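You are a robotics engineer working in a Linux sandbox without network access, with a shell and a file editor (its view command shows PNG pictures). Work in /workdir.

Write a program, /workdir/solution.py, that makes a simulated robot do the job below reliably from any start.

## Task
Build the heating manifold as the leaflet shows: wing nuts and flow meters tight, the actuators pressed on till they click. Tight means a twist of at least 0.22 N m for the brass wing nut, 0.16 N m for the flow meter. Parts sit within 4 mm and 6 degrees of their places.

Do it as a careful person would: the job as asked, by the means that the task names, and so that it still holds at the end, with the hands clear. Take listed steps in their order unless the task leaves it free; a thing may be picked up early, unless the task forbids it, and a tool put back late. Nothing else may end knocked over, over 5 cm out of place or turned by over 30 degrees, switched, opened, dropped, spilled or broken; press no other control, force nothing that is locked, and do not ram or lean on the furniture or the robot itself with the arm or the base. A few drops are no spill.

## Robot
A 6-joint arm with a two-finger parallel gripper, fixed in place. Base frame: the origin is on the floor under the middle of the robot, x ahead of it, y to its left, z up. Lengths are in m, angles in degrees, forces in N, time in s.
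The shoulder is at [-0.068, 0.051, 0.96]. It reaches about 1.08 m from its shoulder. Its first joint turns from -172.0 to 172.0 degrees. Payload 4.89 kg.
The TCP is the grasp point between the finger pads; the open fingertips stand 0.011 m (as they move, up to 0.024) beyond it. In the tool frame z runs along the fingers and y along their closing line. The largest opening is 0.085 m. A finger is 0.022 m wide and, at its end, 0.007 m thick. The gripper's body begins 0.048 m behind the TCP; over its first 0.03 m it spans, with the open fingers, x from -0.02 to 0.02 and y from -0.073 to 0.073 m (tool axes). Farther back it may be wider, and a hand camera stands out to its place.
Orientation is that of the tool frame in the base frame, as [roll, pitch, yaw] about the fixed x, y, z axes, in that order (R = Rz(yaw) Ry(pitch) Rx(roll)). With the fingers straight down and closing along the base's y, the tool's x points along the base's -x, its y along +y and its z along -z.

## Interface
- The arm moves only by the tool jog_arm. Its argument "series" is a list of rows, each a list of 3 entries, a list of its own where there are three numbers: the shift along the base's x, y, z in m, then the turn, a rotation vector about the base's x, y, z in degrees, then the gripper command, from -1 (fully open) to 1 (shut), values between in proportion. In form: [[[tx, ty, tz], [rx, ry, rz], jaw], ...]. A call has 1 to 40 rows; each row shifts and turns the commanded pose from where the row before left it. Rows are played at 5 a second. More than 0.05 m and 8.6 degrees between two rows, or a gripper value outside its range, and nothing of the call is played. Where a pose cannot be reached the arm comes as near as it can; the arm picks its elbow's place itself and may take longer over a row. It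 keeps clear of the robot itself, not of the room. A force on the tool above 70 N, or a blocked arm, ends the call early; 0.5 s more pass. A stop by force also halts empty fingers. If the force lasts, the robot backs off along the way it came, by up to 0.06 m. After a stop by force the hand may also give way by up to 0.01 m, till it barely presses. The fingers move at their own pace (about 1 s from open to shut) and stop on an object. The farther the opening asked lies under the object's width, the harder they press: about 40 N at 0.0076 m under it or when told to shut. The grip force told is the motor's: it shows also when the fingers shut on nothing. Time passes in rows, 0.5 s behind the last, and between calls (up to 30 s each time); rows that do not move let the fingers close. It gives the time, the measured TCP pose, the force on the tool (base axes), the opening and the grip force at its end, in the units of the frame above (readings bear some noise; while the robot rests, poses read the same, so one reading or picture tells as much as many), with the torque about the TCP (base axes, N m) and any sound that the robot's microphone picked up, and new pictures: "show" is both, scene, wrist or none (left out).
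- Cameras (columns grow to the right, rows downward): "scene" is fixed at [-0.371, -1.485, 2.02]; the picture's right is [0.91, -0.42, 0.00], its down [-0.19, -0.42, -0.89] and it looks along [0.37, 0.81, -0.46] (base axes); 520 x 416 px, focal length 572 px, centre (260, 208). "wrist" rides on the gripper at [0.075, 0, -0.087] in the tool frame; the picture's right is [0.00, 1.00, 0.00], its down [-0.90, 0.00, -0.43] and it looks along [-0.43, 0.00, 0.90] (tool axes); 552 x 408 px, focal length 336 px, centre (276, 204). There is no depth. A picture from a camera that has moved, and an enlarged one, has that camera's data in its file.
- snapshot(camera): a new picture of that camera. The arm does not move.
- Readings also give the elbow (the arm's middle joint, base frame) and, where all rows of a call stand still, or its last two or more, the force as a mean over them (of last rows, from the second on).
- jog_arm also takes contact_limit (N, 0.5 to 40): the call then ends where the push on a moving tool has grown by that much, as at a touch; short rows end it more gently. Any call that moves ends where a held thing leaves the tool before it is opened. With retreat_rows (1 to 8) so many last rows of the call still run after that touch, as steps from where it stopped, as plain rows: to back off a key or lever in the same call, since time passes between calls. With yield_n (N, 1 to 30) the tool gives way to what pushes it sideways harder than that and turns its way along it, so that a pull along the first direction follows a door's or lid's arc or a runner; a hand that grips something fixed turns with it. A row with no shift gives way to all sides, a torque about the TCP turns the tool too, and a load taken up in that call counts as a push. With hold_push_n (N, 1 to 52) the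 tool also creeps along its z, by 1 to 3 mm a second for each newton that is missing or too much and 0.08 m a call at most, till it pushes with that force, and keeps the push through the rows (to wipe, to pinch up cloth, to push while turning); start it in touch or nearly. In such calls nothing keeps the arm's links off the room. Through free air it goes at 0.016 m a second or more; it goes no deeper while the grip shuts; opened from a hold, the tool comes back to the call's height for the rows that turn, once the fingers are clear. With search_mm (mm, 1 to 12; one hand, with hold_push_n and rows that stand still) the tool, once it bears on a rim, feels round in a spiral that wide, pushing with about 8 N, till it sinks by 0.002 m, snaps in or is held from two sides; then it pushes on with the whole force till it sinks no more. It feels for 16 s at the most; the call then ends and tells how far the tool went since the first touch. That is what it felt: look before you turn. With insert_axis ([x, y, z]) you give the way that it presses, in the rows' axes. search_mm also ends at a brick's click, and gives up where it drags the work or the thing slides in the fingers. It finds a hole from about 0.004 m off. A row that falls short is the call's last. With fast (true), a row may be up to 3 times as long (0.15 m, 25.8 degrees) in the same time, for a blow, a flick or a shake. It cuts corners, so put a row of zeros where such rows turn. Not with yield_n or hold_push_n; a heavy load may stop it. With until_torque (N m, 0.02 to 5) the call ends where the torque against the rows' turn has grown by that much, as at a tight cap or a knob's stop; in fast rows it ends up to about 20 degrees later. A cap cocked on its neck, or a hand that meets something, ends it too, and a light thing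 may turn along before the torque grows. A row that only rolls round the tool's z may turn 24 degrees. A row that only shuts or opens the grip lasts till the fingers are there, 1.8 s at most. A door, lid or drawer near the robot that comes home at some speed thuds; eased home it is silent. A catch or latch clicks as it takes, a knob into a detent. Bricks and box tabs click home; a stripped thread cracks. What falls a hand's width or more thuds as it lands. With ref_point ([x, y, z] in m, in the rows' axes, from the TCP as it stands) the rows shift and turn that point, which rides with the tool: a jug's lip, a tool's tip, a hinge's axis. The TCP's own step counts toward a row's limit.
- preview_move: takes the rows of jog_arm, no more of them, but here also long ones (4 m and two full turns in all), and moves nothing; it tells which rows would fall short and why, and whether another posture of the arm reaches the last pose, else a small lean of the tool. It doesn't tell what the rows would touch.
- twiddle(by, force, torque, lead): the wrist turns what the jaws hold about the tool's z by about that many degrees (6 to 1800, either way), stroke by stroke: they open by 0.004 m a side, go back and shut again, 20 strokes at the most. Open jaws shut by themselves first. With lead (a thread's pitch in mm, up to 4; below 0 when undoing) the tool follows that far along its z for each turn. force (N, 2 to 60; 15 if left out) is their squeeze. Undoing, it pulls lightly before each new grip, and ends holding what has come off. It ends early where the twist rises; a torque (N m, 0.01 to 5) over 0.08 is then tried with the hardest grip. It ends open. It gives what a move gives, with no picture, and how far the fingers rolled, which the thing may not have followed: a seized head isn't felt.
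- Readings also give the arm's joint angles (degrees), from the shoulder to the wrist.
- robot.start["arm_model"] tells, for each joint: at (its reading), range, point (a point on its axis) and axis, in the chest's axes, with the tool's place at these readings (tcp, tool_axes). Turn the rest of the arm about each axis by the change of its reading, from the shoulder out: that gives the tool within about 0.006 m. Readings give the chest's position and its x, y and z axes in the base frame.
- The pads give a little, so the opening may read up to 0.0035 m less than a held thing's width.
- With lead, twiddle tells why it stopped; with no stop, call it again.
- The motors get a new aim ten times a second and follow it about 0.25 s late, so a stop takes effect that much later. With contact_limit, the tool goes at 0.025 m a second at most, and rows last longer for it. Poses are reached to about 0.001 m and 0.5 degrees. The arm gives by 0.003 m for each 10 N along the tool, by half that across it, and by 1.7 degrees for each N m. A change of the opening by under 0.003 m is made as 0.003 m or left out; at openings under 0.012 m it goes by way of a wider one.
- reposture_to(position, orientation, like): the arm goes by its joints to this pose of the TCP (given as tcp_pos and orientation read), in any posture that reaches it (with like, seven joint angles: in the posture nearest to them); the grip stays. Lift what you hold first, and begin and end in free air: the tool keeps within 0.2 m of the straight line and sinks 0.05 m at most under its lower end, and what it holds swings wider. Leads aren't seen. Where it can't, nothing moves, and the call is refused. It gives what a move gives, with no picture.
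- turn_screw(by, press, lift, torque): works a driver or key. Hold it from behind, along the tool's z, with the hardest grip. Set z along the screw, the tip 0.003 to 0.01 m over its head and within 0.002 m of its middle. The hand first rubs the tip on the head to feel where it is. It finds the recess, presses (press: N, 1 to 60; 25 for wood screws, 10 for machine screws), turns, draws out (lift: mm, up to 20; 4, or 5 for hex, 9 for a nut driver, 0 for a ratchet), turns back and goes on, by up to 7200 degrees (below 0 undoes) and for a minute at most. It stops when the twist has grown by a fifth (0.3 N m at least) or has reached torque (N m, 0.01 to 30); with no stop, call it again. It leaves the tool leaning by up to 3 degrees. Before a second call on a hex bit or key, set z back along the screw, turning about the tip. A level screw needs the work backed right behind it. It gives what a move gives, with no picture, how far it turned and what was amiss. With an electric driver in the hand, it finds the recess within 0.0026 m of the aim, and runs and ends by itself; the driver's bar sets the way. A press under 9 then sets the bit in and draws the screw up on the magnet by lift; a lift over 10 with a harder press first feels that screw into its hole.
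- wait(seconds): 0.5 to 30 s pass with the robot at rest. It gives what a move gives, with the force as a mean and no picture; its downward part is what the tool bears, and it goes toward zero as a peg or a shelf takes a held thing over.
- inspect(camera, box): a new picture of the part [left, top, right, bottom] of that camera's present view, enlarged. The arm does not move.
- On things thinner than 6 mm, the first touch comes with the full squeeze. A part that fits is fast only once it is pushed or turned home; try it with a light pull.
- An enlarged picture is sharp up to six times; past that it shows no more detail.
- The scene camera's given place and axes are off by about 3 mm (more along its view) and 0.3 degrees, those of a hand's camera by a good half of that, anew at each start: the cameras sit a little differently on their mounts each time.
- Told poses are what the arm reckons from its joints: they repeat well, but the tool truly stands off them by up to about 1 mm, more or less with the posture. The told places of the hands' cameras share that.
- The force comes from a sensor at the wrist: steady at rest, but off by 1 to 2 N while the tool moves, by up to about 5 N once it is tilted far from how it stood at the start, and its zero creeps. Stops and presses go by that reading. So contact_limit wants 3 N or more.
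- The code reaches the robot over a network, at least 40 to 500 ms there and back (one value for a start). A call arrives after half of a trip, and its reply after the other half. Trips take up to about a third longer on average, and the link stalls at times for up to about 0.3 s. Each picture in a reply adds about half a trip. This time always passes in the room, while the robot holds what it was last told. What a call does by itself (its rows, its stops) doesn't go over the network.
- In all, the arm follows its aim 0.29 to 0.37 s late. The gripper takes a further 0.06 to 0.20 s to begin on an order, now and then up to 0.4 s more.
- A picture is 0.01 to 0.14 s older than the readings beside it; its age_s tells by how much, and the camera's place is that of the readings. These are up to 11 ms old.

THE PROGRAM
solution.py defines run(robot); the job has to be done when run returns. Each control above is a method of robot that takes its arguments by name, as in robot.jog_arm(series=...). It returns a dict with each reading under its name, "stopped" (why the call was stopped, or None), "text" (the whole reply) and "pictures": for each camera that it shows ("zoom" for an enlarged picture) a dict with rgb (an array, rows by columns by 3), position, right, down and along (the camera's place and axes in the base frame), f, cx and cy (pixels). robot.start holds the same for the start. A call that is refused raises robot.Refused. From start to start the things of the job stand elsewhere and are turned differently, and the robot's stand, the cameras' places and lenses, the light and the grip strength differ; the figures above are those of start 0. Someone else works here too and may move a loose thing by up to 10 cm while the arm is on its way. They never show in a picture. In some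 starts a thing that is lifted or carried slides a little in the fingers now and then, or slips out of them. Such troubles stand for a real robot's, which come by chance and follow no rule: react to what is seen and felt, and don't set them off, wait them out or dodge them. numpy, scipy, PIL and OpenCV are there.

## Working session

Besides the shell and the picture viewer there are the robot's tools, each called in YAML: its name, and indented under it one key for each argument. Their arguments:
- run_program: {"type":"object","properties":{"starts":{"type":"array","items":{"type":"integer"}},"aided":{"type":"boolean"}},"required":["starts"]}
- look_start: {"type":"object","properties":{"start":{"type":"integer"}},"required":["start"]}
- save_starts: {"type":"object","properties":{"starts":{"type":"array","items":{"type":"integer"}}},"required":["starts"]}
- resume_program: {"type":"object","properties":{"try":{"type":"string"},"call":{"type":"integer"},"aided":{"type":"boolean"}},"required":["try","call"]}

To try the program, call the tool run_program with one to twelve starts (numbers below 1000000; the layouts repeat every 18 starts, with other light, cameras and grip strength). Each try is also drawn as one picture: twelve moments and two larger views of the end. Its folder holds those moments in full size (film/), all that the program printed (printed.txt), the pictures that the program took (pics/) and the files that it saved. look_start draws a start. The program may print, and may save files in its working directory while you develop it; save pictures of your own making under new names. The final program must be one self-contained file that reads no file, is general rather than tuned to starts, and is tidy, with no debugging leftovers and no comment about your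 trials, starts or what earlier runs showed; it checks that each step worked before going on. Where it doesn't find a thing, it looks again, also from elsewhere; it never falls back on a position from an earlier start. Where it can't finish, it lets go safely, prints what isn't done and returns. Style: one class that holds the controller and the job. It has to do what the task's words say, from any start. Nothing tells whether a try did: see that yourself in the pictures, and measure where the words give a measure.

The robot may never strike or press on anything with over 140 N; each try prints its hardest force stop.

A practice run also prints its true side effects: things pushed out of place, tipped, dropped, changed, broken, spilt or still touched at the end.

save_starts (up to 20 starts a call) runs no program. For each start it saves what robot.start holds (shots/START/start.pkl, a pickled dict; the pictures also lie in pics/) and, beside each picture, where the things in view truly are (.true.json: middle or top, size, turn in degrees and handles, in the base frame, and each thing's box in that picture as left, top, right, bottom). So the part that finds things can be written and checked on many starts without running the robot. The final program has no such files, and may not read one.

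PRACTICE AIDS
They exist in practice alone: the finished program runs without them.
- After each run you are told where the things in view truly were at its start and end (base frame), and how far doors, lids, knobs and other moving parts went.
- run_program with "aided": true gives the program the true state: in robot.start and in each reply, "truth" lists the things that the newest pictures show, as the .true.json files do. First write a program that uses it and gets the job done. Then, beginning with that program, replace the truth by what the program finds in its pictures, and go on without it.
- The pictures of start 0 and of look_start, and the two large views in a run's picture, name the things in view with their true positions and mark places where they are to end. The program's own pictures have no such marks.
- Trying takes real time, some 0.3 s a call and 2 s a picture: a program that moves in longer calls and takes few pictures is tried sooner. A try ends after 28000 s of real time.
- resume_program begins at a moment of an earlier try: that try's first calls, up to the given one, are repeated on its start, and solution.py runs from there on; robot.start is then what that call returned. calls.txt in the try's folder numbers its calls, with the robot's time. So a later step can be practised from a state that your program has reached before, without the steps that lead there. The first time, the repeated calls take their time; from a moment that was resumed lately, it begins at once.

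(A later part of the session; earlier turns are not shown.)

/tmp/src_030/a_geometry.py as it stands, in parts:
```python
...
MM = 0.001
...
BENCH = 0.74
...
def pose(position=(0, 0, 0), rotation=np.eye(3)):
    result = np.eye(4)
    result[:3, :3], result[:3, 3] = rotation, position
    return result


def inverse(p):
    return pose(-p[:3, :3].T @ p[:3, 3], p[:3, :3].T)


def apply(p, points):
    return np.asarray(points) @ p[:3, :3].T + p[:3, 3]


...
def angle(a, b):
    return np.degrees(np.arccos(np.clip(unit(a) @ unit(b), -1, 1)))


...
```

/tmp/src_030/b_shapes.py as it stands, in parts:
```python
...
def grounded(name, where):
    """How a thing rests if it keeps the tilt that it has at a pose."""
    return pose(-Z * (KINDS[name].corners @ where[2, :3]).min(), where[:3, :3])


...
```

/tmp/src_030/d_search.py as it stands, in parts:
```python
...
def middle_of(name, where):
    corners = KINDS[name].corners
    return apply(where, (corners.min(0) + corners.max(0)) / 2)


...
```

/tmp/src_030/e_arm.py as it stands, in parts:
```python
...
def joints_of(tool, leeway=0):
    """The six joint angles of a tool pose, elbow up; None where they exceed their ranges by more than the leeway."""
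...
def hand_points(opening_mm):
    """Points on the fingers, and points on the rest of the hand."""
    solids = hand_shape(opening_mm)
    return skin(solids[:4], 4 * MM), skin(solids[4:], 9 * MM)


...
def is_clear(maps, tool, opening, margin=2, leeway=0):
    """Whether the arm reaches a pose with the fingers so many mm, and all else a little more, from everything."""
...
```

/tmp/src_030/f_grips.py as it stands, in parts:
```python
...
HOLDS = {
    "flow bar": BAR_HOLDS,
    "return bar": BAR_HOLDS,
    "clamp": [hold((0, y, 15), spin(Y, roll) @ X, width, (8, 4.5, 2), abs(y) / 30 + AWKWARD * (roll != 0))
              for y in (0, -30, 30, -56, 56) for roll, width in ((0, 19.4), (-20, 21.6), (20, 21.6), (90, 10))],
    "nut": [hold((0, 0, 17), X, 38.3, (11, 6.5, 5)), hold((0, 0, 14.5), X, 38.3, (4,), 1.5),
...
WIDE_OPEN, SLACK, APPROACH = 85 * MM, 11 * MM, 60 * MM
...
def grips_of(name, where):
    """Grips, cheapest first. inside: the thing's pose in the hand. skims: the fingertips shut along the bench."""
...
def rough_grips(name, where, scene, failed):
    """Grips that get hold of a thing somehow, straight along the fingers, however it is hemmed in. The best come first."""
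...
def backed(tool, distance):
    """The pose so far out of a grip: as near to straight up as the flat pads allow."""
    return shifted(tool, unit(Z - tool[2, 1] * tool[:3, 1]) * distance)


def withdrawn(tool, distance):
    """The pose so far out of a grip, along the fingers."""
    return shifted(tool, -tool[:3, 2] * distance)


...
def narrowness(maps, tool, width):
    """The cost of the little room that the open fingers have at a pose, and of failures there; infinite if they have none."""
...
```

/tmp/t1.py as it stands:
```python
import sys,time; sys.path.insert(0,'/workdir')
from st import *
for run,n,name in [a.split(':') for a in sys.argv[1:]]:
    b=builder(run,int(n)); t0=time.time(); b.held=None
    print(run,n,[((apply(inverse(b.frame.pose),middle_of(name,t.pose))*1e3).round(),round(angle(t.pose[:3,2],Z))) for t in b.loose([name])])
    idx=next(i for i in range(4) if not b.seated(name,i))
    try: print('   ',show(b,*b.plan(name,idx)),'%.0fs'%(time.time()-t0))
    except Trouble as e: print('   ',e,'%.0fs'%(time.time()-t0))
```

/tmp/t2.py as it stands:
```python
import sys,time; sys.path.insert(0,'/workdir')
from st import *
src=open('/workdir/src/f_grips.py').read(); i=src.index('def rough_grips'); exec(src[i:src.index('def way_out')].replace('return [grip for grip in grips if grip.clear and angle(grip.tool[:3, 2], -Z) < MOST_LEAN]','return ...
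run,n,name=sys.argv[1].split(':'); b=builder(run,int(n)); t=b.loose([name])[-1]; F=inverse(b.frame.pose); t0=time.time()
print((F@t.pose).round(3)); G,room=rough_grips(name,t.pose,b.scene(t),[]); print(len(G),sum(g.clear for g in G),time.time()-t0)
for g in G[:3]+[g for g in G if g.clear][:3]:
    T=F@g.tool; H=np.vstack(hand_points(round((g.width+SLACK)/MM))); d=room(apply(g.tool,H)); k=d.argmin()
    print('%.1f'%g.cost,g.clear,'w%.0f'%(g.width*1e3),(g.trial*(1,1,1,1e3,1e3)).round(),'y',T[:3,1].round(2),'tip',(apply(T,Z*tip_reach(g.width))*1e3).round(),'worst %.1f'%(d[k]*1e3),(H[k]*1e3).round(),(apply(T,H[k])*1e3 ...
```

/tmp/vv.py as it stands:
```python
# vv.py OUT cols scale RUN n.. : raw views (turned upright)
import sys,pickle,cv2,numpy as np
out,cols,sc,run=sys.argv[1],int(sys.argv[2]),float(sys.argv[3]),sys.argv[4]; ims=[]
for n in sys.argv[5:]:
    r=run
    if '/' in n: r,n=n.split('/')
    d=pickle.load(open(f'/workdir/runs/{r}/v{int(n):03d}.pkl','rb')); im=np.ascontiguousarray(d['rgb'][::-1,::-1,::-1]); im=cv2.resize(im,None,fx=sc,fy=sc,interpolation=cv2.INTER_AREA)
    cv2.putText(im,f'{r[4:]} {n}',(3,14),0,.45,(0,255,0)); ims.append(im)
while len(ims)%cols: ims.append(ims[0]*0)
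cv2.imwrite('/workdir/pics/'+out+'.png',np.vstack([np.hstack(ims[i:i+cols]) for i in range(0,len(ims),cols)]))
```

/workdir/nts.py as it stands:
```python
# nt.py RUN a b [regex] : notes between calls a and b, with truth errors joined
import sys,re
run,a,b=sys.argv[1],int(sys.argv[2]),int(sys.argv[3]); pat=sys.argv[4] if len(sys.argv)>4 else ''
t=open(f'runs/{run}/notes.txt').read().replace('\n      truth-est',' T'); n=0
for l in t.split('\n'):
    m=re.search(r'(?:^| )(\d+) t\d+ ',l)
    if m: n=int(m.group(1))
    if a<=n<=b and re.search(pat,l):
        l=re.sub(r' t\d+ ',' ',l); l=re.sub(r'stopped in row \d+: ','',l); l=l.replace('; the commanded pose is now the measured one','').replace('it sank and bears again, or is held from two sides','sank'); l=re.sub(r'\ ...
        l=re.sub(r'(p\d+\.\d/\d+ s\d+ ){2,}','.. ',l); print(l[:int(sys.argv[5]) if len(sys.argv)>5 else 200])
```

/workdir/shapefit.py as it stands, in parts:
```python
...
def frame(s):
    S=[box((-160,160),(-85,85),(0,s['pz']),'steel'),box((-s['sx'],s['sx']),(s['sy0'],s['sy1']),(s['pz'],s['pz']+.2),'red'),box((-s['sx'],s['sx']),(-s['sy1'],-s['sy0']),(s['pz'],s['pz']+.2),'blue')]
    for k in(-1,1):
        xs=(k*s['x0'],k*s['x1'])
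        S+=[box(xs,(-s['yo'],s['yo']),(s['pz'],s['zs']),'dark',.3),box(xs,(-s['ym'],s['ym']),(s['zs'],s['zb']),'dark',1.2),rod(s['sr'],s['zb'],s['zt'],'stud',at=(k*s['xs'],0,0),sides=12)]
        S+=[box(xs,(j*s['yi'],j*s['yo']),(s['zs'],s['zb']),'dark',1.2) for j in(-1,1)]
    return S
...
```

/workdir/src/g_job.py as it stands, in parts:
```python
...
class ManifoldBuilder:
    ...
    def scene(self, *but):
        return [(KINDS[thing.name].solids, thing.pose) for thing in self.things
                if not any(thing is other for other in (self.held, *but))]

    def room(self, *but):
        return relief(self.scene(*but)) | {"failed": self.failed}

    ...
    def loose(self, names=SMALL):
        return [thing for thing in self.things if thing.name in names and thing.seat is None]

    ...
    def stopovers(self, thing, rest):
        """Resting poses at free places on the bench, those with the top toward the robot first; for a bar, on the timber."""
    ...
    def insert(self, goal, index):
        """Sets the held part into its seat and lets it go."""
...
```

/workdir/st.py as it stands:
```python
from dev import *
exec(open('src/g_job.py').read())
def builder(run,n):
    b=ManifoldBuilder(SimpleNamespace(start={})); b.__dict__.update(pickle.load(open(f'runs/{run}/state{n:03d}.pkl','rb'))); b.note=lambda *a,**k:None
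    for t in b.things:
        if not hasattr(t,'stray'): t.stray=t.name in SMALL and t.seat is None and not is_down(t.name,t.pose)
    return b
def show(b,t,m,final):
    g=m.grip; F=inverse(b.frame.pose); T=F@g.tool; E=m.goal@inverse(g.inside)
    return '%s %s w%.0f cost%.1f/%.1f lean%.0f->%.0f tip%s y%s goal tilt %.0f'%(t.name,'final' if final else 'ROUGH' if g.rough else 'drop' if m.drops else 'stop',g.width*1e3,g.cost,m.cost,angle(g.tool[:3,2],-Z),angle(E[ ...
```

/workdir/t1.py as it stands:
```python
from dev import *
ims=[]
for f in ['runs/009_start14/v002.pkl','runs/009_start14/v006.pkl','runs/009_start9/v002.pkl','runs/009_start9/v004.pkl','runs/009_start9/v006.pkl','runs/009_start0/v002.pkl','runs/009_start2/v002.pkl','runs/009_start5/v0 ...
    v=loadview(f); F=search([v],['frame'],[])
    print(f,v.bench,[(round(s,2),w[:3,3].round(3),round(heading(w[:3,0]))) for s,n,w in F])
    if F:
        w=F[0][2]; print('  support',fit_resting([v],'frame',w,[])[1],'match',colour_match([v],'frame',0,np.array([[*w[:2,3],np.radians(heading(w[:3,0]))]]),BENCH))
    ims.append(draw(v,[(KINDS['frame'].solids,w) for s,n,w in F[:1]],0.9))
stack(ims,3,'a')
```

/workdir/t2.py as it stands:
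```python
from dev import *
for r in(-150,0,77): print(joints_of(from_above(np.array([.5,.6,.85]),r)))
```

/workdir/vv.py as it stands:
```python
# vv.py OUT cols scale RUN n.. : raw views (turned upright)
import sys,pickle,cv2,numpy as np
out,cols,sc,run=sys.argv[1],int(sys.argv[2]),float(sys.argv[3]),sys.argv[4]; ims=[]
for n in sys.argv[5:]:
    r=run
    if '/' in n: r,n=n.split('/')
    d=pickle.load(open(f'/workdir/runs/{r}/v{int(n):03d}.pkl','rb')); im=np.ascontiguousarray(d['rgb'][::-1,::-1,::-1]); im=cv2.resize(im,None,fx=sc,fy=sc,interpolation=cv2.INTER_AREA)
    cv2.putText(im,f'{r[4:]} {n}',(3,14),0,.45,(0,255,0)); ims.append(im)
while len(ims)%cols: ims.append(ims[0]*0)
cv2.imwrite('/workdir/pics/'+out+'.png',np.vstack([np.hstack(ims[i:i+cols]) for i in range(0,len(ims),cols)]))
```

View /workdir/pics/a.png

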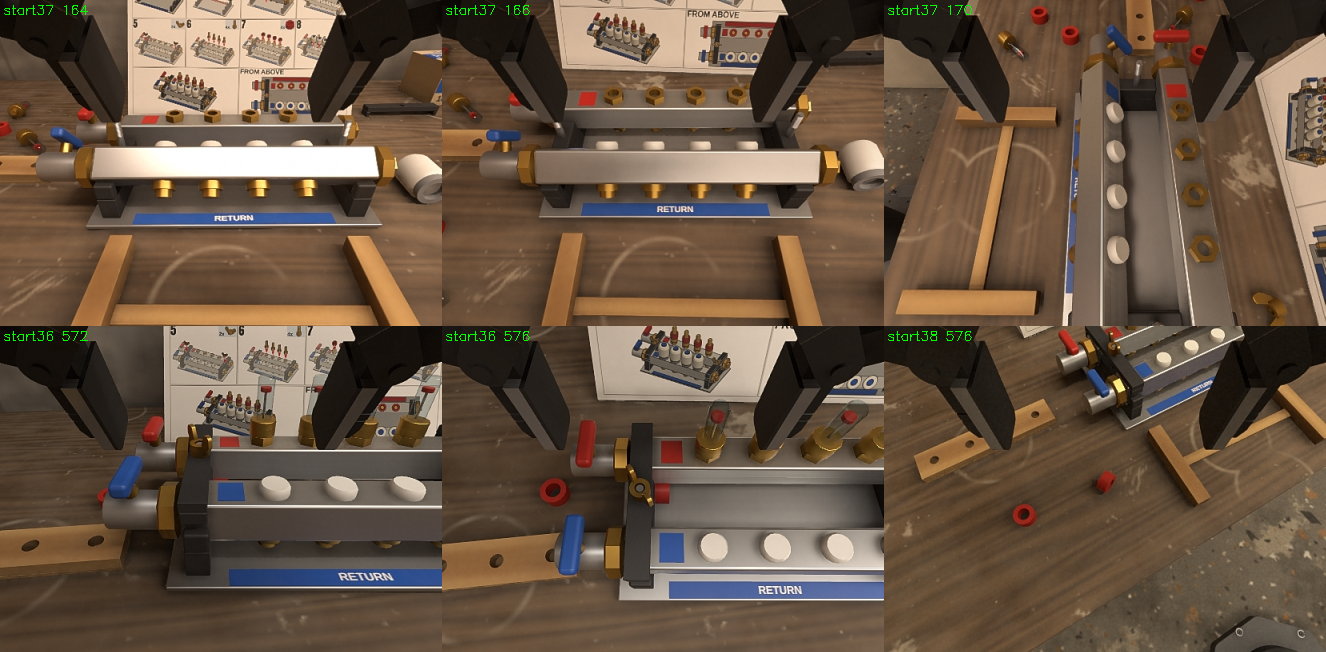

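```bash
cd /workdir && export OMP_NUM_THREADS=1 OPENBLAS_NUM_THREADS=1 && ls runs/031_start38/state* | tr '\n' ' '; python3 nts.py 031_start38 490 575 | sed 's/stock [a-z]* [0-9.]* [0-9.]* | //g' | cut -c1-160; timeout 500 python3 /tmp/t1.py 031_start38:578:ring; cat > /tmp/t6.py <<'E'
import sys; sys.path.insert(0,'/workdir')
from st import *
b=builder('031_start38',578)
for t in b.things: print(t.name,t.seat,t.stray,t.done,(apply(inverse(b.frame.pose),middle_of(t.name,t.pose))*1e3).round(),round(angle(t.pose[:3,2],Z)))
E
python3 /tmp/t6.py
```

```text
runs/031_start38/state034.pkl runs/031_start38/state046.pkl runs/031_start38/state053.pkl runs/031_start38/state075.pkl runs/031_start38/state089.pkl runs/031_start38/state103.pkl runs/031_start38/state130.pkl runs/031_start38/state190.pkl runs/031_start38/state197.pkl runs/031_start38/state249.pkl runs/031_start38/state256.pkl runs/031_start38/state336.pkl runs/031_start38/state383.pkl runs/031_start38/state433.pkl runs/031_start38/state499.pkl runs/031_start38/state506.pkl runs/031_start38/state530.pkl runs/031_start38/state537.pkl runs/031_start38/state571.pkl runs/031_start38/state578.pkl runs/031_start38/state585.pkl runs/031_start38/state592.pkl runs/031_start38/state599.pkl runs/031_start38/state600.pkl runs/031_start38/state607.pkl runs/031_start38/state614.pkl runs/031_start38/state621.pkl runs/031_start38/state622.pkl runs/031_start38/state629.pkl runs/031_start38/state636.pkl runs/031_start38/state643.pkl .. p25.2/1 snug 1064 : the torque grew by th | s1 t 0.18 t 0.26 t 0.25 t 0.29 t 0.42 497 tight 1083 [-0.3 0.7 0.6]
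499 plan ring 0 ring final 0 0.30
501 hover ring 0.75 1.00 1.0 [0.7 -1.3 0. ] 5.28 T ring [-1.6 -0.6 -0.5]
503 taken ring 0.73 [-0.1 -0.4 0. ] T ring [-1.6 -0.4 0.5]
506 DROP ring 2/22 [-346.6 -123.6 41.7]
506 TROUBLE dropped
509 base 0.64 [0.9 1.2 -0. ] -0.15 T frame [0.3 0.1 -0.1]
513 found ring 0.71 [216.8 769.8]
513 plan ring 0 ring final 0 0.30
515 hover ring 0.69 1.00 0.9989741 [0.5 -1.2 0. ] -3.87 T ring [-0.9 -0.5 -0.5]
517 taken ring 0.72 [-0.1 -0.4 0. ] T ring [-0.9 -1. 0.5]
521 inhand ring 0.64 [-0.1 -0.2 0. ] T ring [-0.8 0.2 0.4]
521 base 0.52 [-1.5 -1.3 0. ] 0.11 T frame [-0.4 -1. -0.1]
-0.1,-0.2:-0.3 527 in ring
530 confirm ring 0.73 0.85782474 0.61 T ring [-1.1 0.8 0.2]
530 plan ring 1 ring final 0 0.30
532 hover ring 0.75 1.00 1.0 [0.4 -1. 0. ] 4.85 T ring [-1.2 -0.7 -0.5]
534 taken ring 0.70 [-0.3 -0.3 0. ] T ring [-1.2 -1.1 0.5]
537 DROP ring 27/29 [-25.5 45.3 166.7]
537 TROUBLE dropped
540 base 0.61 [1.2 1.6 -0. ] -0.02 T frame [0.9 0.3 -0.1]
544 found ring 0.78 [650.5 745.5]
554 seat? ring 1 0.01 0.058647238 [-3.7 -5.4 0. ]
554 seat? ring 2 0.01 0.077834345 [5.3 1. 0. ]
554 seat? ring 3 0.04 0.2571918 [-1.6 -7.7 0. ]
554 stray? ring 0.57 [567.6 709.5 756.8]
564 STRAY ring 0.55 15 [-69.2 70.3 15.3] T ring [-0.5 -0.9 -2. ]
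564 plan ring 1 ring STOPOVER 8 0.42
566 hover ring 0.64 1.00 0.86334 [-1.6 -1.1 0. ] -3.23 T ring [-0.2 -0. -0.5]
568 taken ring 0.74 [-0.4 -0.5 0. ] T ring [-0.4 0.1 0.5]
571 TROUBLE the arm the held thing left the tool
574 base 0.61 [0.4 0.2 -0. ] -0.00 T frame [-0.3 -1.2 -0.1]
031_start38 578 [(array([-357., -137.,    7.]), 0), (array([-69.,  70.,  15.]), 15), (array([-234., -151.,   14.]), 90)]
    no ring can be taken 8s
frame None False False [-0.  0. 44.] 0
return bar 0 False True [-17. -45.  54.] 0
leaflet None False False [-11. 290. 132.] 0
timber None False False [ -12. -183.    9.] 0
carton None False False [483. 312.  44.] 0
holder None False False [-358.    8.    7.] 0
actuator None False False [415. -91.  21.] 90
actuator None False False [380.  -0.  21.] 90
actuator None False False [ 386. -211.   21.] 90
ring 0 False True [-75.  45. 102.] 0
nut 0 False True [-135.   -0.   91.] 0
meter 3 False True [ 74.  45. 103.] 0
meter 0 False True [-76.  45. 103.] 0
meter 1 False True [-26.  45. 103.] 0
clamp 0 False True [-135.    0.   70.] 0
clamp 1 False True [135.  -0.  70.] 0
flow bar 0 False True [-17.  45.  54.] 0
actuator None False False [ 188. -104.   21.] 90
nut 1 False True [136.  -0.  91.] 0
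meter 2 False True [ 24.  45. 103.] 0
ring None False False [-357. -137.    7.] 0
ring None True False [-69.  70.  15.] 15
ring None False False [-234. -151.   14.] 90
```

```bash
cd /workdir && export OMP_NUM_THREADS=1 OPENBLAS_NUM_THREADS=1 && sed -i 's/t=b.loose(\[name\])\[-1\]/t=max(b.loose([name])[::-1],key=lambda t:t.stray)/' /tmp/t2.py && timeout 250 python3 /tmp/t2.py 031_start38:578:ring; timeout 250 python3 /tmp/t2.py 031_start36:578:ring; python3 vv.py a 3 0.8 031_start38 556 558 560 562 564 542
```

```text
[[ 0.062  0.962 -0.265 -0.067]
 [-0.998  0.06  -0.016  0.07 ]
 [ 0.     0.266  0.964  0.008]
 [ 0.     0.     0.     1.   ]]
222 3 6.571060657501221
6.5 True w28 [-139.    3.   16.  -13.   -3.] y [-0.96  0.07 -0.27] tip [-69.  83.  17.] worst 1.5 [ 19. -32. -17.] [-51.  65.  66.]
7.4 True w28 [ 39.  -2. -16.  14.  -3.] y [ 0.96 -0.09  0.28] tip [-69.  84.  18.] worst 1.9 [-44.  17. -78.] [-85.  45. 122.]
9.5 False w32 [-136.    9.   -3.   -9.    5.] y [-1.    0.01  0.04] tip [-70.  78.   9.] worst -1.9 [ 52.   6. -79.] [-71.  43. 119.]
6.5 True w28 [-139.    3.   16.  -13.   -3.] y [-0.96  0.07 -0.27] tip [-69.  83.  17.] worst 1.5 [ 19. -32. -17.] [-51.  65.  66.]
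7.4 True w28 [ 39.  -2. -16.  14.  -3.] y [ 0.96 -0.09  0.28] tip [-69.  84.  18.] worst 1.9 [-44.  17. -78.] [-85.  45. 122.]
9.6 True w28 [ 39.   1. -17.  16.  -3.] y [ 0.95 -0.09  0.3 ] tip [-68.  86.  18.] worst 1.6 [-21. -42. -56.] [-134.   70.   82.]
[[ 0.004  0.002 -1.    -0.109]
 [-1.    -0.002 -0.004  0.026]
 [-0.002  1.     0.002  0.022]
 [ 0.     0.     0.     1.   ]]
239 0 7.530734539031982
29.2 False w14 [-120.  -38.  -34.    1.  -10.] y [-0.77 -0.3   0.56] tip [-113.   19.   30.] worst -3.1 [ 8. 26. 17.] [-128.    1.   45.]
30.4 False w21 [51. 34. 31.  2. -5.] y [ 0.84  0.18 -0.51] tip [-118.   24.   30.] worst -8.0 [ -5. -23.  20.] [-135.   13.   42.]
30.5 False w21 [-131.  -33.  -30.   -2.   -6.] y [-0.85 -0.16  0.5 ] tip [-117.   24.   30.] worst -8.0 [ 3. 23. 20.] [-135.   16.   43.]
```

View /workdir/pics/a.png

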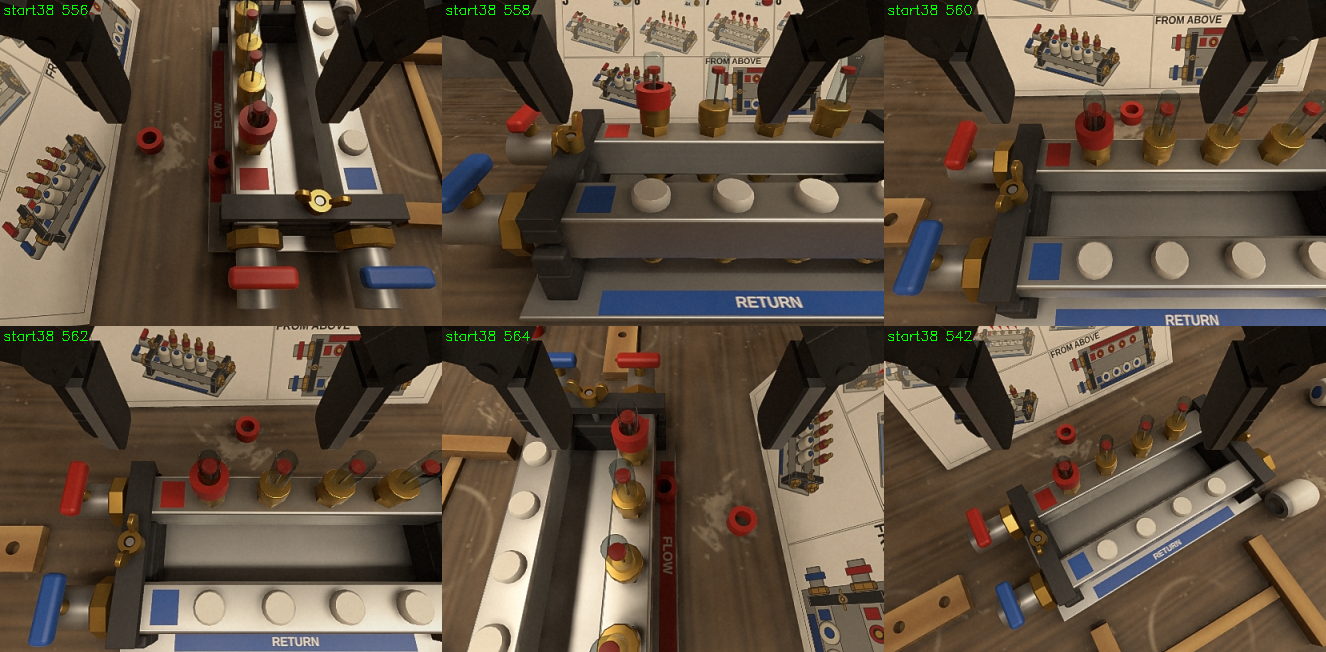

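```bash
cd /workdir && export OMP_NUM_THREADS=1 OPENBLAS_NUM_THREADS=1 && cat > /tmp/t6.py <<'E'
import sys; sys.path.insert(0,'/workdir')
from st import *
b=builder('031_start38',578); t=[t for t in b.loose(['ring']) if t.stray][0]; maps=b.room(t)
G=rough_grips('ring',t.pose,b.scene(t),[]); stops=b.stopovers(t,grounded('ring',t.pose)); print(len(G),len(stops))
for g in G:
    s=withdrawn(g.tool,APPROACH+.03); end=stops[0]@inverse(g.inside)
    print(g.cost,joints_of(g.tool),joints_of(s),joints_of(backed(s,APPROACH)),narrowness(maps,s,g.width),is_clear(maps,s,g.width+SLACK),[apply(end,p)[:,2].min()-BENCH for p in hand_points(round(g.width/MM))],min(narrowness(maps,q@inverse(g.inside),g.width) for q in stops))
    print([is_clear(maps,withdrawn(g.tool,d*MM),g.width+SLACK) for d in (30,60,90,120,150)])
b=builder('031_start37',174); t=b.loose(['return bar'])[0]; maps=b.room(t); G=grips_of(t.name,t.pose); print((inverse(b.frame.pose)@t.pose).round(3),len(G))
for how in HOLDS[t.name]: print(t.pose[:3,:3]@how.across)
E
python3 /tmp/t6.py; python3 nts.py 031_start42 455 530 | sed 's/stock [a-z]* [0-9.]* [0-9.]* | //g' | grep -v "found clamp" | cut -c1-160
```

```text
3 60
6.460234214735532 [ 50.1078  79.6408  12.2203  86.0121 104.8433  10.7359] None None inf False [np.float64(0.006796173175129816), np.float64(0.043022501377704137)] 0.0
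[False, False, False, False, False]
7.355985346282502 [  50.2251   78.9281   13.797    87.4717  105.3648 -168.0499] None None inf False [np.float64(0.007519912950871177), np.float64(0.043568237176435765)] 0.0
[False, False, False, False, False]
9.610174492171371 [  50.6562   75.3482   21.9431   94.3404  106.9948 -168.2084] None None inf False [np.float64(0.00754661417473379), np.float64(0.04302394807028309)] 0.0
[False, True, False, False, False]
[[ 1.     0.005  0.     0.   ]
 [-0.003  0.649  0.761 -0.06 ]
 [ 0.004 -0.761  0.649  0.045]
 [ 0.     0.     0.     1.   ]] 0
[ 0.4566  0.4613 -0.7608]
[0.531  0.5448 0.649 ]
.. p38.5/1 snug 2126 : the torque grew by th | s1 t 0.22 t 0.29 t 0.35 t 0.47 459 tight 2140 [1.6 -1.1 -1.5]
461 plan meter 0 meter final 45 2.87
463 hover meter 0.56 1.00 0.8376331 [-0.7 -0.6 0. ] 0.80 T meter [32.4 102.9 0.4]
465 taken meter 0.42 [0.5 0.2 0. ] T meter [32.5 102.9 0.4]
468 DROP meter 17/23 [-127.8 22.2 149.1]
468 TROUBLE dropped
471 base 0.64 [0.2 -0.2 -0. ] 0.08 T frame [1.3 -1.4 0.2]
517 seat? meter 0 0.07 0.23543438 [2.3 1.1 0. ]
517 seat? meter 1 0.08 0.31030986 [0.8 1. 0. ]
517 seat? meter 2 0.09 0.3256823 [3.1 -0.3 0. ]
517 seat? meter 3 0.07 0.6197119 [-0.3 -1.7 0. ]
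517 stray? meter 0.60 [469.8 624.3 760.2]
527 STRAY meter 0.58 93 [-108.4 8.1 18.1] T meter [-147. -15.7 -6.5]
527 TROUBLE no meter can be taken
530 base 0.67 [0.1 -0.1 -0. ] 0.01 T frame [1.2 -1.2 0.2]
```

```bash
cd /workdir && export OMP_NUM_THREADS=1 OPENBLAS_NUM_THREADS=1 && timeout 250 python3 /tmp/t2.py 031_start42:527:meter; python3 vv.py a 3 0.8 031_start42 519 521 523 525 527; cat drops.py; python3 drops.py $(ls runs | grep -E "^(029|031)") 2>&1 | cut -c1-190 | tail -120
```

```text
[[ 0.967 -0.008 -0.254 -0.1  ]
 [-0.254 -0.051 -0.966  0.039]
 [-0.005  0.999 -0.051  0.02 ]
 [ 0.     0.     0.     1.   ]]
312 0 9.018445253372192
15.6 False w24 [-143.   -2.  -38.   -4.   -5.] y [-0.78  0.11  0.61] tip [-104.   12.   22.] worst 0.2 [-19.  20. -18.] [-92.  28.  68.]
15.8 False w24 [-146.    1.  -38.   -4.   -5.] y [-0.77  0.15  0.62] tip [-104.   12.   22.] worst -1.6 [-19.  20. -18.] [-91.  29.  68.]
15.9 False w26 [57. 26. 31. 11. -3.] y [ 0.84  0.18 -0.52] tip [-102.   18.   22.] worst -1.4 [-11.  26.  23.] [-80.  13.   5.]
# drops.py RUN.. : what followed each drop / slip
import sys,re,pickle,glob,numpy as np
NM={'bar clamp':'clamp','lock ring':'ring','brass wing nut':'nut','flow meter':'meter','valve actuator':'actuator','flow bar':'flow bar','return bar':'return bar'}
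for run in sys.argv[1:]:
    t=open(f'runs/{run}/notes.txt').read(); ev=re.findall(r'(?:^| )(\d+) t\d+ (DROP .*|TROUBLE .*|GAVEUP .*|STRAY .*|plan .*|in .*)',t,re.M)
    V={int(f.split('/v')[-1][:-4]):f for f in glob.glob(f'runs/{run}/v*.pkl')}; line=None
    for n,e in ev:
        n=int(n); slip='left the' in e
        if e.startswith('DROP') or slip:
            if line: print(line[:330])
            name=e.split()[1] if not slip else last
            def seen(ns):
                S=set()
                for k in ns:
                    d=pickle.load(open(V[k],'rb')); F=np.linalg.inv(d['scene'][0][1])
                    S|={(tuple(int(x) for x in (F@np.r_[q['centre'],1])[:3]*1e3),q.get('tilt',0)) for q in d['truth'] if NM.get(q['name'])==name}
                return S,d
            S,d=seen([k for k in sorted(V) if k>n][:7]); F=np.linalg.inv(d['scene'][0][1])
            b=pickle.load(open(V[max(k for k in V if k<=n)],'rb')); d0=pickle.load(open(V[min(k for k in V if k>n)],'rb'))
            old=[(F@p)[:3,3]*1e3 for m,p,s in d0['scene'] if m==name]
            new=[s for s in S if all(np.linalg.norm(np.array(s[0])[:2]-o[:2])>(40 if name in('meter','actuator') else 15) for o in old)]
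            line='%s %d %s -> %s:'%(run[4:],n,('SLIP '+name) if slip else re.sub(r'\.\d|\. |  +',' ',e[5:]).replace('  ',' '),str(new[:1])[2:-2])
        elif line:
            s=e.replace('TROUBLE ','!').replace('the ','').replace('fingers ','')
            s={'plan':lambda:s.split()[-3][0]+s.split()[-2],'STRAY':lambda:'S'+''.join(s.split()[-0:0])+re.search(r'0\.\d+',s)[0]}.get(s.split()[0],lambda:s[:22])()
            line+=' '+s+';'
            if e.startswith(('in ','GAVEUP')): print(re.sub(r'((?:[^;]+;){1,4}?)\1+',r'(\1)*',line)[:330]); line=None
        elif e.startswith(('TROUBLE','GAVEUP')): print('   ',run[4:],n,e[:70])
        if e.startswith('plan'): last=' '.join(e.split()[1:3]) if 'bar' in e else e.split()[3]
    if line: print(line[:330])
start15 525 ring 4/33 [-330 -63 41 ] -> (-344, -115, 6), 180: !dropped; f0; in ring;
start15 614 actuator 36/38 [ 24 -44 129 ] -> (23, -45, 98), 0: !dropped; S0.46971023; f17; !actuator is not where; S0.47378564; f23; !met something by actu; S0.45158044; f23; !met something 
start17 66 clamp 26/29 [-135 0 112 ] -> (-122, -46, 68), 0: !dropped; f0;( !clamp did not go into; f15;)* !clamp did not go into; !clamp did not come do; f15; !clamp did not go into;( !clamp
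start2 41 meter 0/14 [-198 122 46 ] -> (-195, 135, 11), 98: !dropped; f0; in flow bar;
start2 97 clamp 4/30 [ 239 -121 92 ] -> (256, -160, 9), 180: !dropped;( S0;)*( f15;)* in clamp;
start2 154 clamp 13/19 [307 -65 45 ] -> : !dropped;( S0;)* R0;( f0;)* in clamp;
start2 228 nut 4/27 [ 152 -170 63 ] -> (196, -215, 6), 119: !dropped;( f45;)* f60; in nut;
start2 334 SLIP nut -> (279, -173, 10), 0: f0; in nut;
    start2 409 TROUBLE the meter is not where it was
start2 464 meter 28/36 [-55 4 146 ] -> (-91, -13, 18), 98: !dropped; S0.6768236;( !no meter can be taken;)* GAVEUP meter no meter ;
    start2 544 TROUBLE no meter can be taken
    start2 547 TROUBLE there is no viewpoint
    start2 554 TROUBLE no meter can be taken
    start2 561 TROUBLE no meter can be taken
    start2 568 TROUBLE no meter can be taken
    start2 575 TROUBLE no meter can be taken
    start2 582 TROUBLE no meter can be taken
    start2 589 TROUBLE no meter can be taken
    start2 596 TROUBLE no meter can be taken
    start2 599 TROUBLE there is no viewpoint
    start2 599 GAVEUP meter there is no viewpoint
    start2 600 TROUBLE no meter can be taken
    start2 607 TROUBLE no meter can be taken
    start2 614 TROUBLE no meter can be taken
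    start2 621 TROUBLE no meter can be taken
    start2 628 TROUBLE no meter can be taken
    start2 635 TROUBLE no meter can be taken
    start2 642 TROUBLE no meter can be taken
    start2 649 TROUBLE no meter can be taken
    start2 656 TROUBLE no meter can be taken
    start2 659 TROUBLE there is no viewpoint
    start2 659 GAVEUP meter there is no viewpoint
start8 93 nut 15/27 [ -17 -122 85 ] -> (-43, -129, 7), 90: !dropped; S15;( f0;)* in nut;
start8 220 nut 13/17 [152 -5 113 ] -> (211, -7, 10), 180: !dropped; S0.7461789;( S0;)* R0; S0.75268924; R0; S0.75566334; R0; S0.69552654; R0; S0.7371487; R0; S0.71857136; R0; S0.73607266; !n
start8 2390 meter 24/35 [-103 -51 139 ] -> (-124, -123, 11), 98: !dropped; S0; f45; in meter;
start8 2467 meter 15/34 [-88 -61 116 ] -> : !dropped; S0.7465751; S0; f38; in meter;
start8 2637 meter 13/17 [-163 -137 49 ] -> (-209, -181, 11), 98: !dropped; f46; in meter;
start8 2756 actuator 22/24 [-74 -45 129 ] -> (-76, -45, 98), 0: !dropped;( !there is no viewpoint;)* S0.46041623; f23; in actuator;
    start8 3105 TROUBLE the actuator did not click
    start8 3123 TROUBLE the actuator did not click
    start8 3141 TROUBLE the actuator did not click
    start8 3159 TROUBLE the actuator did not click
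    start8 3159 GAVEUP actuator the actuator did not click
    start8 3372 TROUBLE the actuator did not go into its seat
    start8 3416 TROUBLE the actuator is not where it was
start36 148 nut 8/32 [ 359 -128 49 ] -> (384, -176, 45), 31: !dropped; f45; S0;
start36 169 SLIP nut -> (136, 0, 124), 0: f0; in nut;
start36 241 meter 1/40 [-259 -244 48 ] -> (-259, -226, 12), 98: !dropped; f38; in meter;
    start36 367 TROUBLE there is no clear way
start36 451 meter 10/24 [-273 -20 57 ] -> (-300, -18, 22), 121: !dropped; S0.83; S8; f38; in meter;
start36 551 ring 23/28 [-82 7 155 ] -> (-115, 26, 21), 90: !dropped; S0.79;( !no ring can be taken;)* GAVEUP ring no ring ca;
    start36 604 TROUBLE no ring can be taken
    start36 611 TROUBLE no ring can be taken
    start36 618 TROUBLE no ring can be taken
    start36 625 TROUBLE no ring can be taken
    start36 625 GAVEUP ring no ring can be taken
    start36 626 TROUBLE no ring can be taken
    start36 633 TROUBLE no ring can be taken
    start36 640 TROUBLE no ring can be taken
    start36 647 TROUBLE no ring can be taken
    start36 647 GAVEUP ring no ring can be taken
start37 37 flow bar 15/19 [-16 26 156 ] -> : !dropped; S0.50; S39; !met something by flow; S0.53; S21; f0; in flow bar;
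start37 135 return bar 6/9 [-17 -45 152 ] -> : !dropped; S0.68;( !no return bar can be ;)* GAVEUP return bar no r;
start38 53 flow bar 13/18 [-19 7 156 ] -> : !dropped; f0; in flow bar;
start38 197 nut 20/22 [135 -0 124 ] -> (136, -1, 97), 0: !dropped; f45;
start38 256 meter 20/23 [-75 45 134 ] -> (-142, 44, 87), 109: !dropped; S0.79; R2; f38; in meter;
start38 506 ring 2/22 [-346 -123 41 ] -> (-76, 45, 102), 0: !dropped; f0; in ring;
start38 537 ring 27/29 [-25 45 166 ] -> (-69, 71, 13), 180: !dropped; S0.55; S8;
start38 571 SLIP ring -> (-232, -152, 12), 90:( !no ring can be taken;)* GAVEUP ring no ring ca;
    start38 600 TROUBLE no ring can be taken
    start38 607 TROUBLE no ring can be taken
    start38 614 TROUBLE no ring can be taken
    start38 621 TROUBLE no ring can be taken
    start38 621 GAVEUP ring no ring can be taken
    start38 622 TROUBLE no ring can be taken
    start38 629 TROUBLE no ring can be taken
    start38 636 TROUBLE no ring can be taken
    start38 643 TROUBLE no ring can be taken
    start38 643 GAVEUP ring no ring can be taken
start39 37 flow bar 1/18 [ -14 -209 102 ] -> : !dropped; f0; in flow bar;
start39 110 SLIP nut -> (255, -98, 5), 119: S7; S0; f0; in nut;
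start39 237 SLIP nut -> (281, -58, 9), 0: f0; in nut;
start39 357 meter 4/32 [-331 -46 52 ] -> (-24, 44, 134), 0: !dropped; f45; in meter;
start39 421 meter 30/37 [ 6 67 179 ] -> (-133, 133, 10), 98: !dropped; S8; f45; in meter;
start39 500 meter 19/23 [-301 -113 45 ] -> (74, 44, 133), 0: !dropped; f45; in meter;
start39 565 ring 11/22 [-225 -9 111 ] -> : !dropped; f0; in ring;
start39 663 actuator 24/30 [-14 -83 146 ] -> (59, -106, 21), 94: !dropped; S0.69; R1; f45; in actuator;
start39 747 actuator 12/26 [319 101 55 ] -> (211, 99, 20), 90: !dropped; f31; in actuator;
start40 90 clamp 34/45 [-41 127 102 ] -> (-26, 128, 13), 3: !dropped; f15; in clamp;
start40 231 nut 7/28 [220 -95 45 ] -> (134, 0, 123), 0: !dropped; f0; in nut;
start40 341 meter 4/36 [-349 -66 49 ] -> (-24, 44, 135), 1: !dropped; f45; in meter;
start40 406 meter 3/50 [-300 -91 49 ] -> (24, 45, 135), 1: !dropped; f38; in meter;
    start40 534 TROUBLE the fingers missed the ring
start40 548 ring 10/23 [121 120 57 ] -> (-25, 44, 166), 0: !dropped; f0; in ring;
start40 696 actuator 0/31 [225 193 56 ] -> (75, -46, 130), 0: !dropped; f38; in actuator;
start41 64 return bar 9/10 [-17 -45 152 ] -> : !dropped; f0; !missed clamp; f0; in clamp;
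start41 117 clamp 22/27 [153 -21 104 ] -> (185, -3, 41), 90: !dropped;( S0;)* !met something by clam; S8; S0; S45; f0; in clamp;
start41 279 nut 4/13 [ 81 -25 196 ] -> (-1, 23, 14), 90: !dropped; S0.63; R25; f30; S0;
start41 344 SLIP nut -> (134, 0, 97), 0: f0; in nut;
start41 415 meter 5/25 [-264 -83 74 ] -> (-144, -119, 11), 98: !dropped; f45; in meter;
start41 559 meter 27/35 [ 216 -102 73 ] -> (155, -127, 10), 98: !dropped; S24; f45; in meter;
start41 637 ring 12/15 [-75 45 166 ] -> (-542, 359, 6), 0: !dropped; f0; in ring;
start41 705 ring 6/22 [-261 -27 88 ] -> (-25, 44, 102), 0: !dropped; f0; in ring;
start41 810 actuator 21/23 [ 376 -124 46 ] -> (316, -199, 21), 90: !dropped; f45; in actuator;
    start42 98 TROUBLE the fingers missed the clamp
start42 112 clamp 28/30 [135 0 112 ] -> (135, 0, 68), 0: !dropped; S45; !missed clamp; S30; S22;( S30;)*( S22;)* S30; !no clamp got to its s; S22; S30;( S22;)* !missed clamp; S52; S36; S45;(
start42 255 SLIP nut -> (212, -55, 6), 119: f45; f30;
start42 287 nut 24/36 [-26 -1 106 ] -> (-39, -6, 17), 0: !dropped; S0.62; R10; f0; in nut;
start42 468 meter 17/23 [-127 22 149 ] -> : !dropped; S0.58; !no meter can be taken; R37; !missed meter; S0.61;( !no meter can be taken;)* GAVEUP meter no meter ;
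    start42 581 TROUBLE no meter can be taken
    start42 588 TROUBLE no meter can be taken
    start42 595 TROUBLE no meter can be taken
    start42 607 TROUBLE the fingers missed the meter
    start42 634 TROUBLE no meter can be taken
    start42 634 GAVEUP meter no meter can be taken
start43 37 flow bar 3/18 [ -5 -180 143 ] -> : !dropped; f0; in flow bar;
start43 248 meter 10/22 [-167 -13 141 ] -> (-305, -100, 11), 98: !dropped; f38; in meter;
start43 348 meter 7/25 [-172 110 116 ] -> (277, -140, 71), 97: !dropped; R15; f45; in meter;
start43 507 ring 2/22 [-258 -115 42 ] -> (-25, 45, 102), 0: !dropped; f0; in ring;
    start43 585 TROUBLE the actuator is not where it was
```

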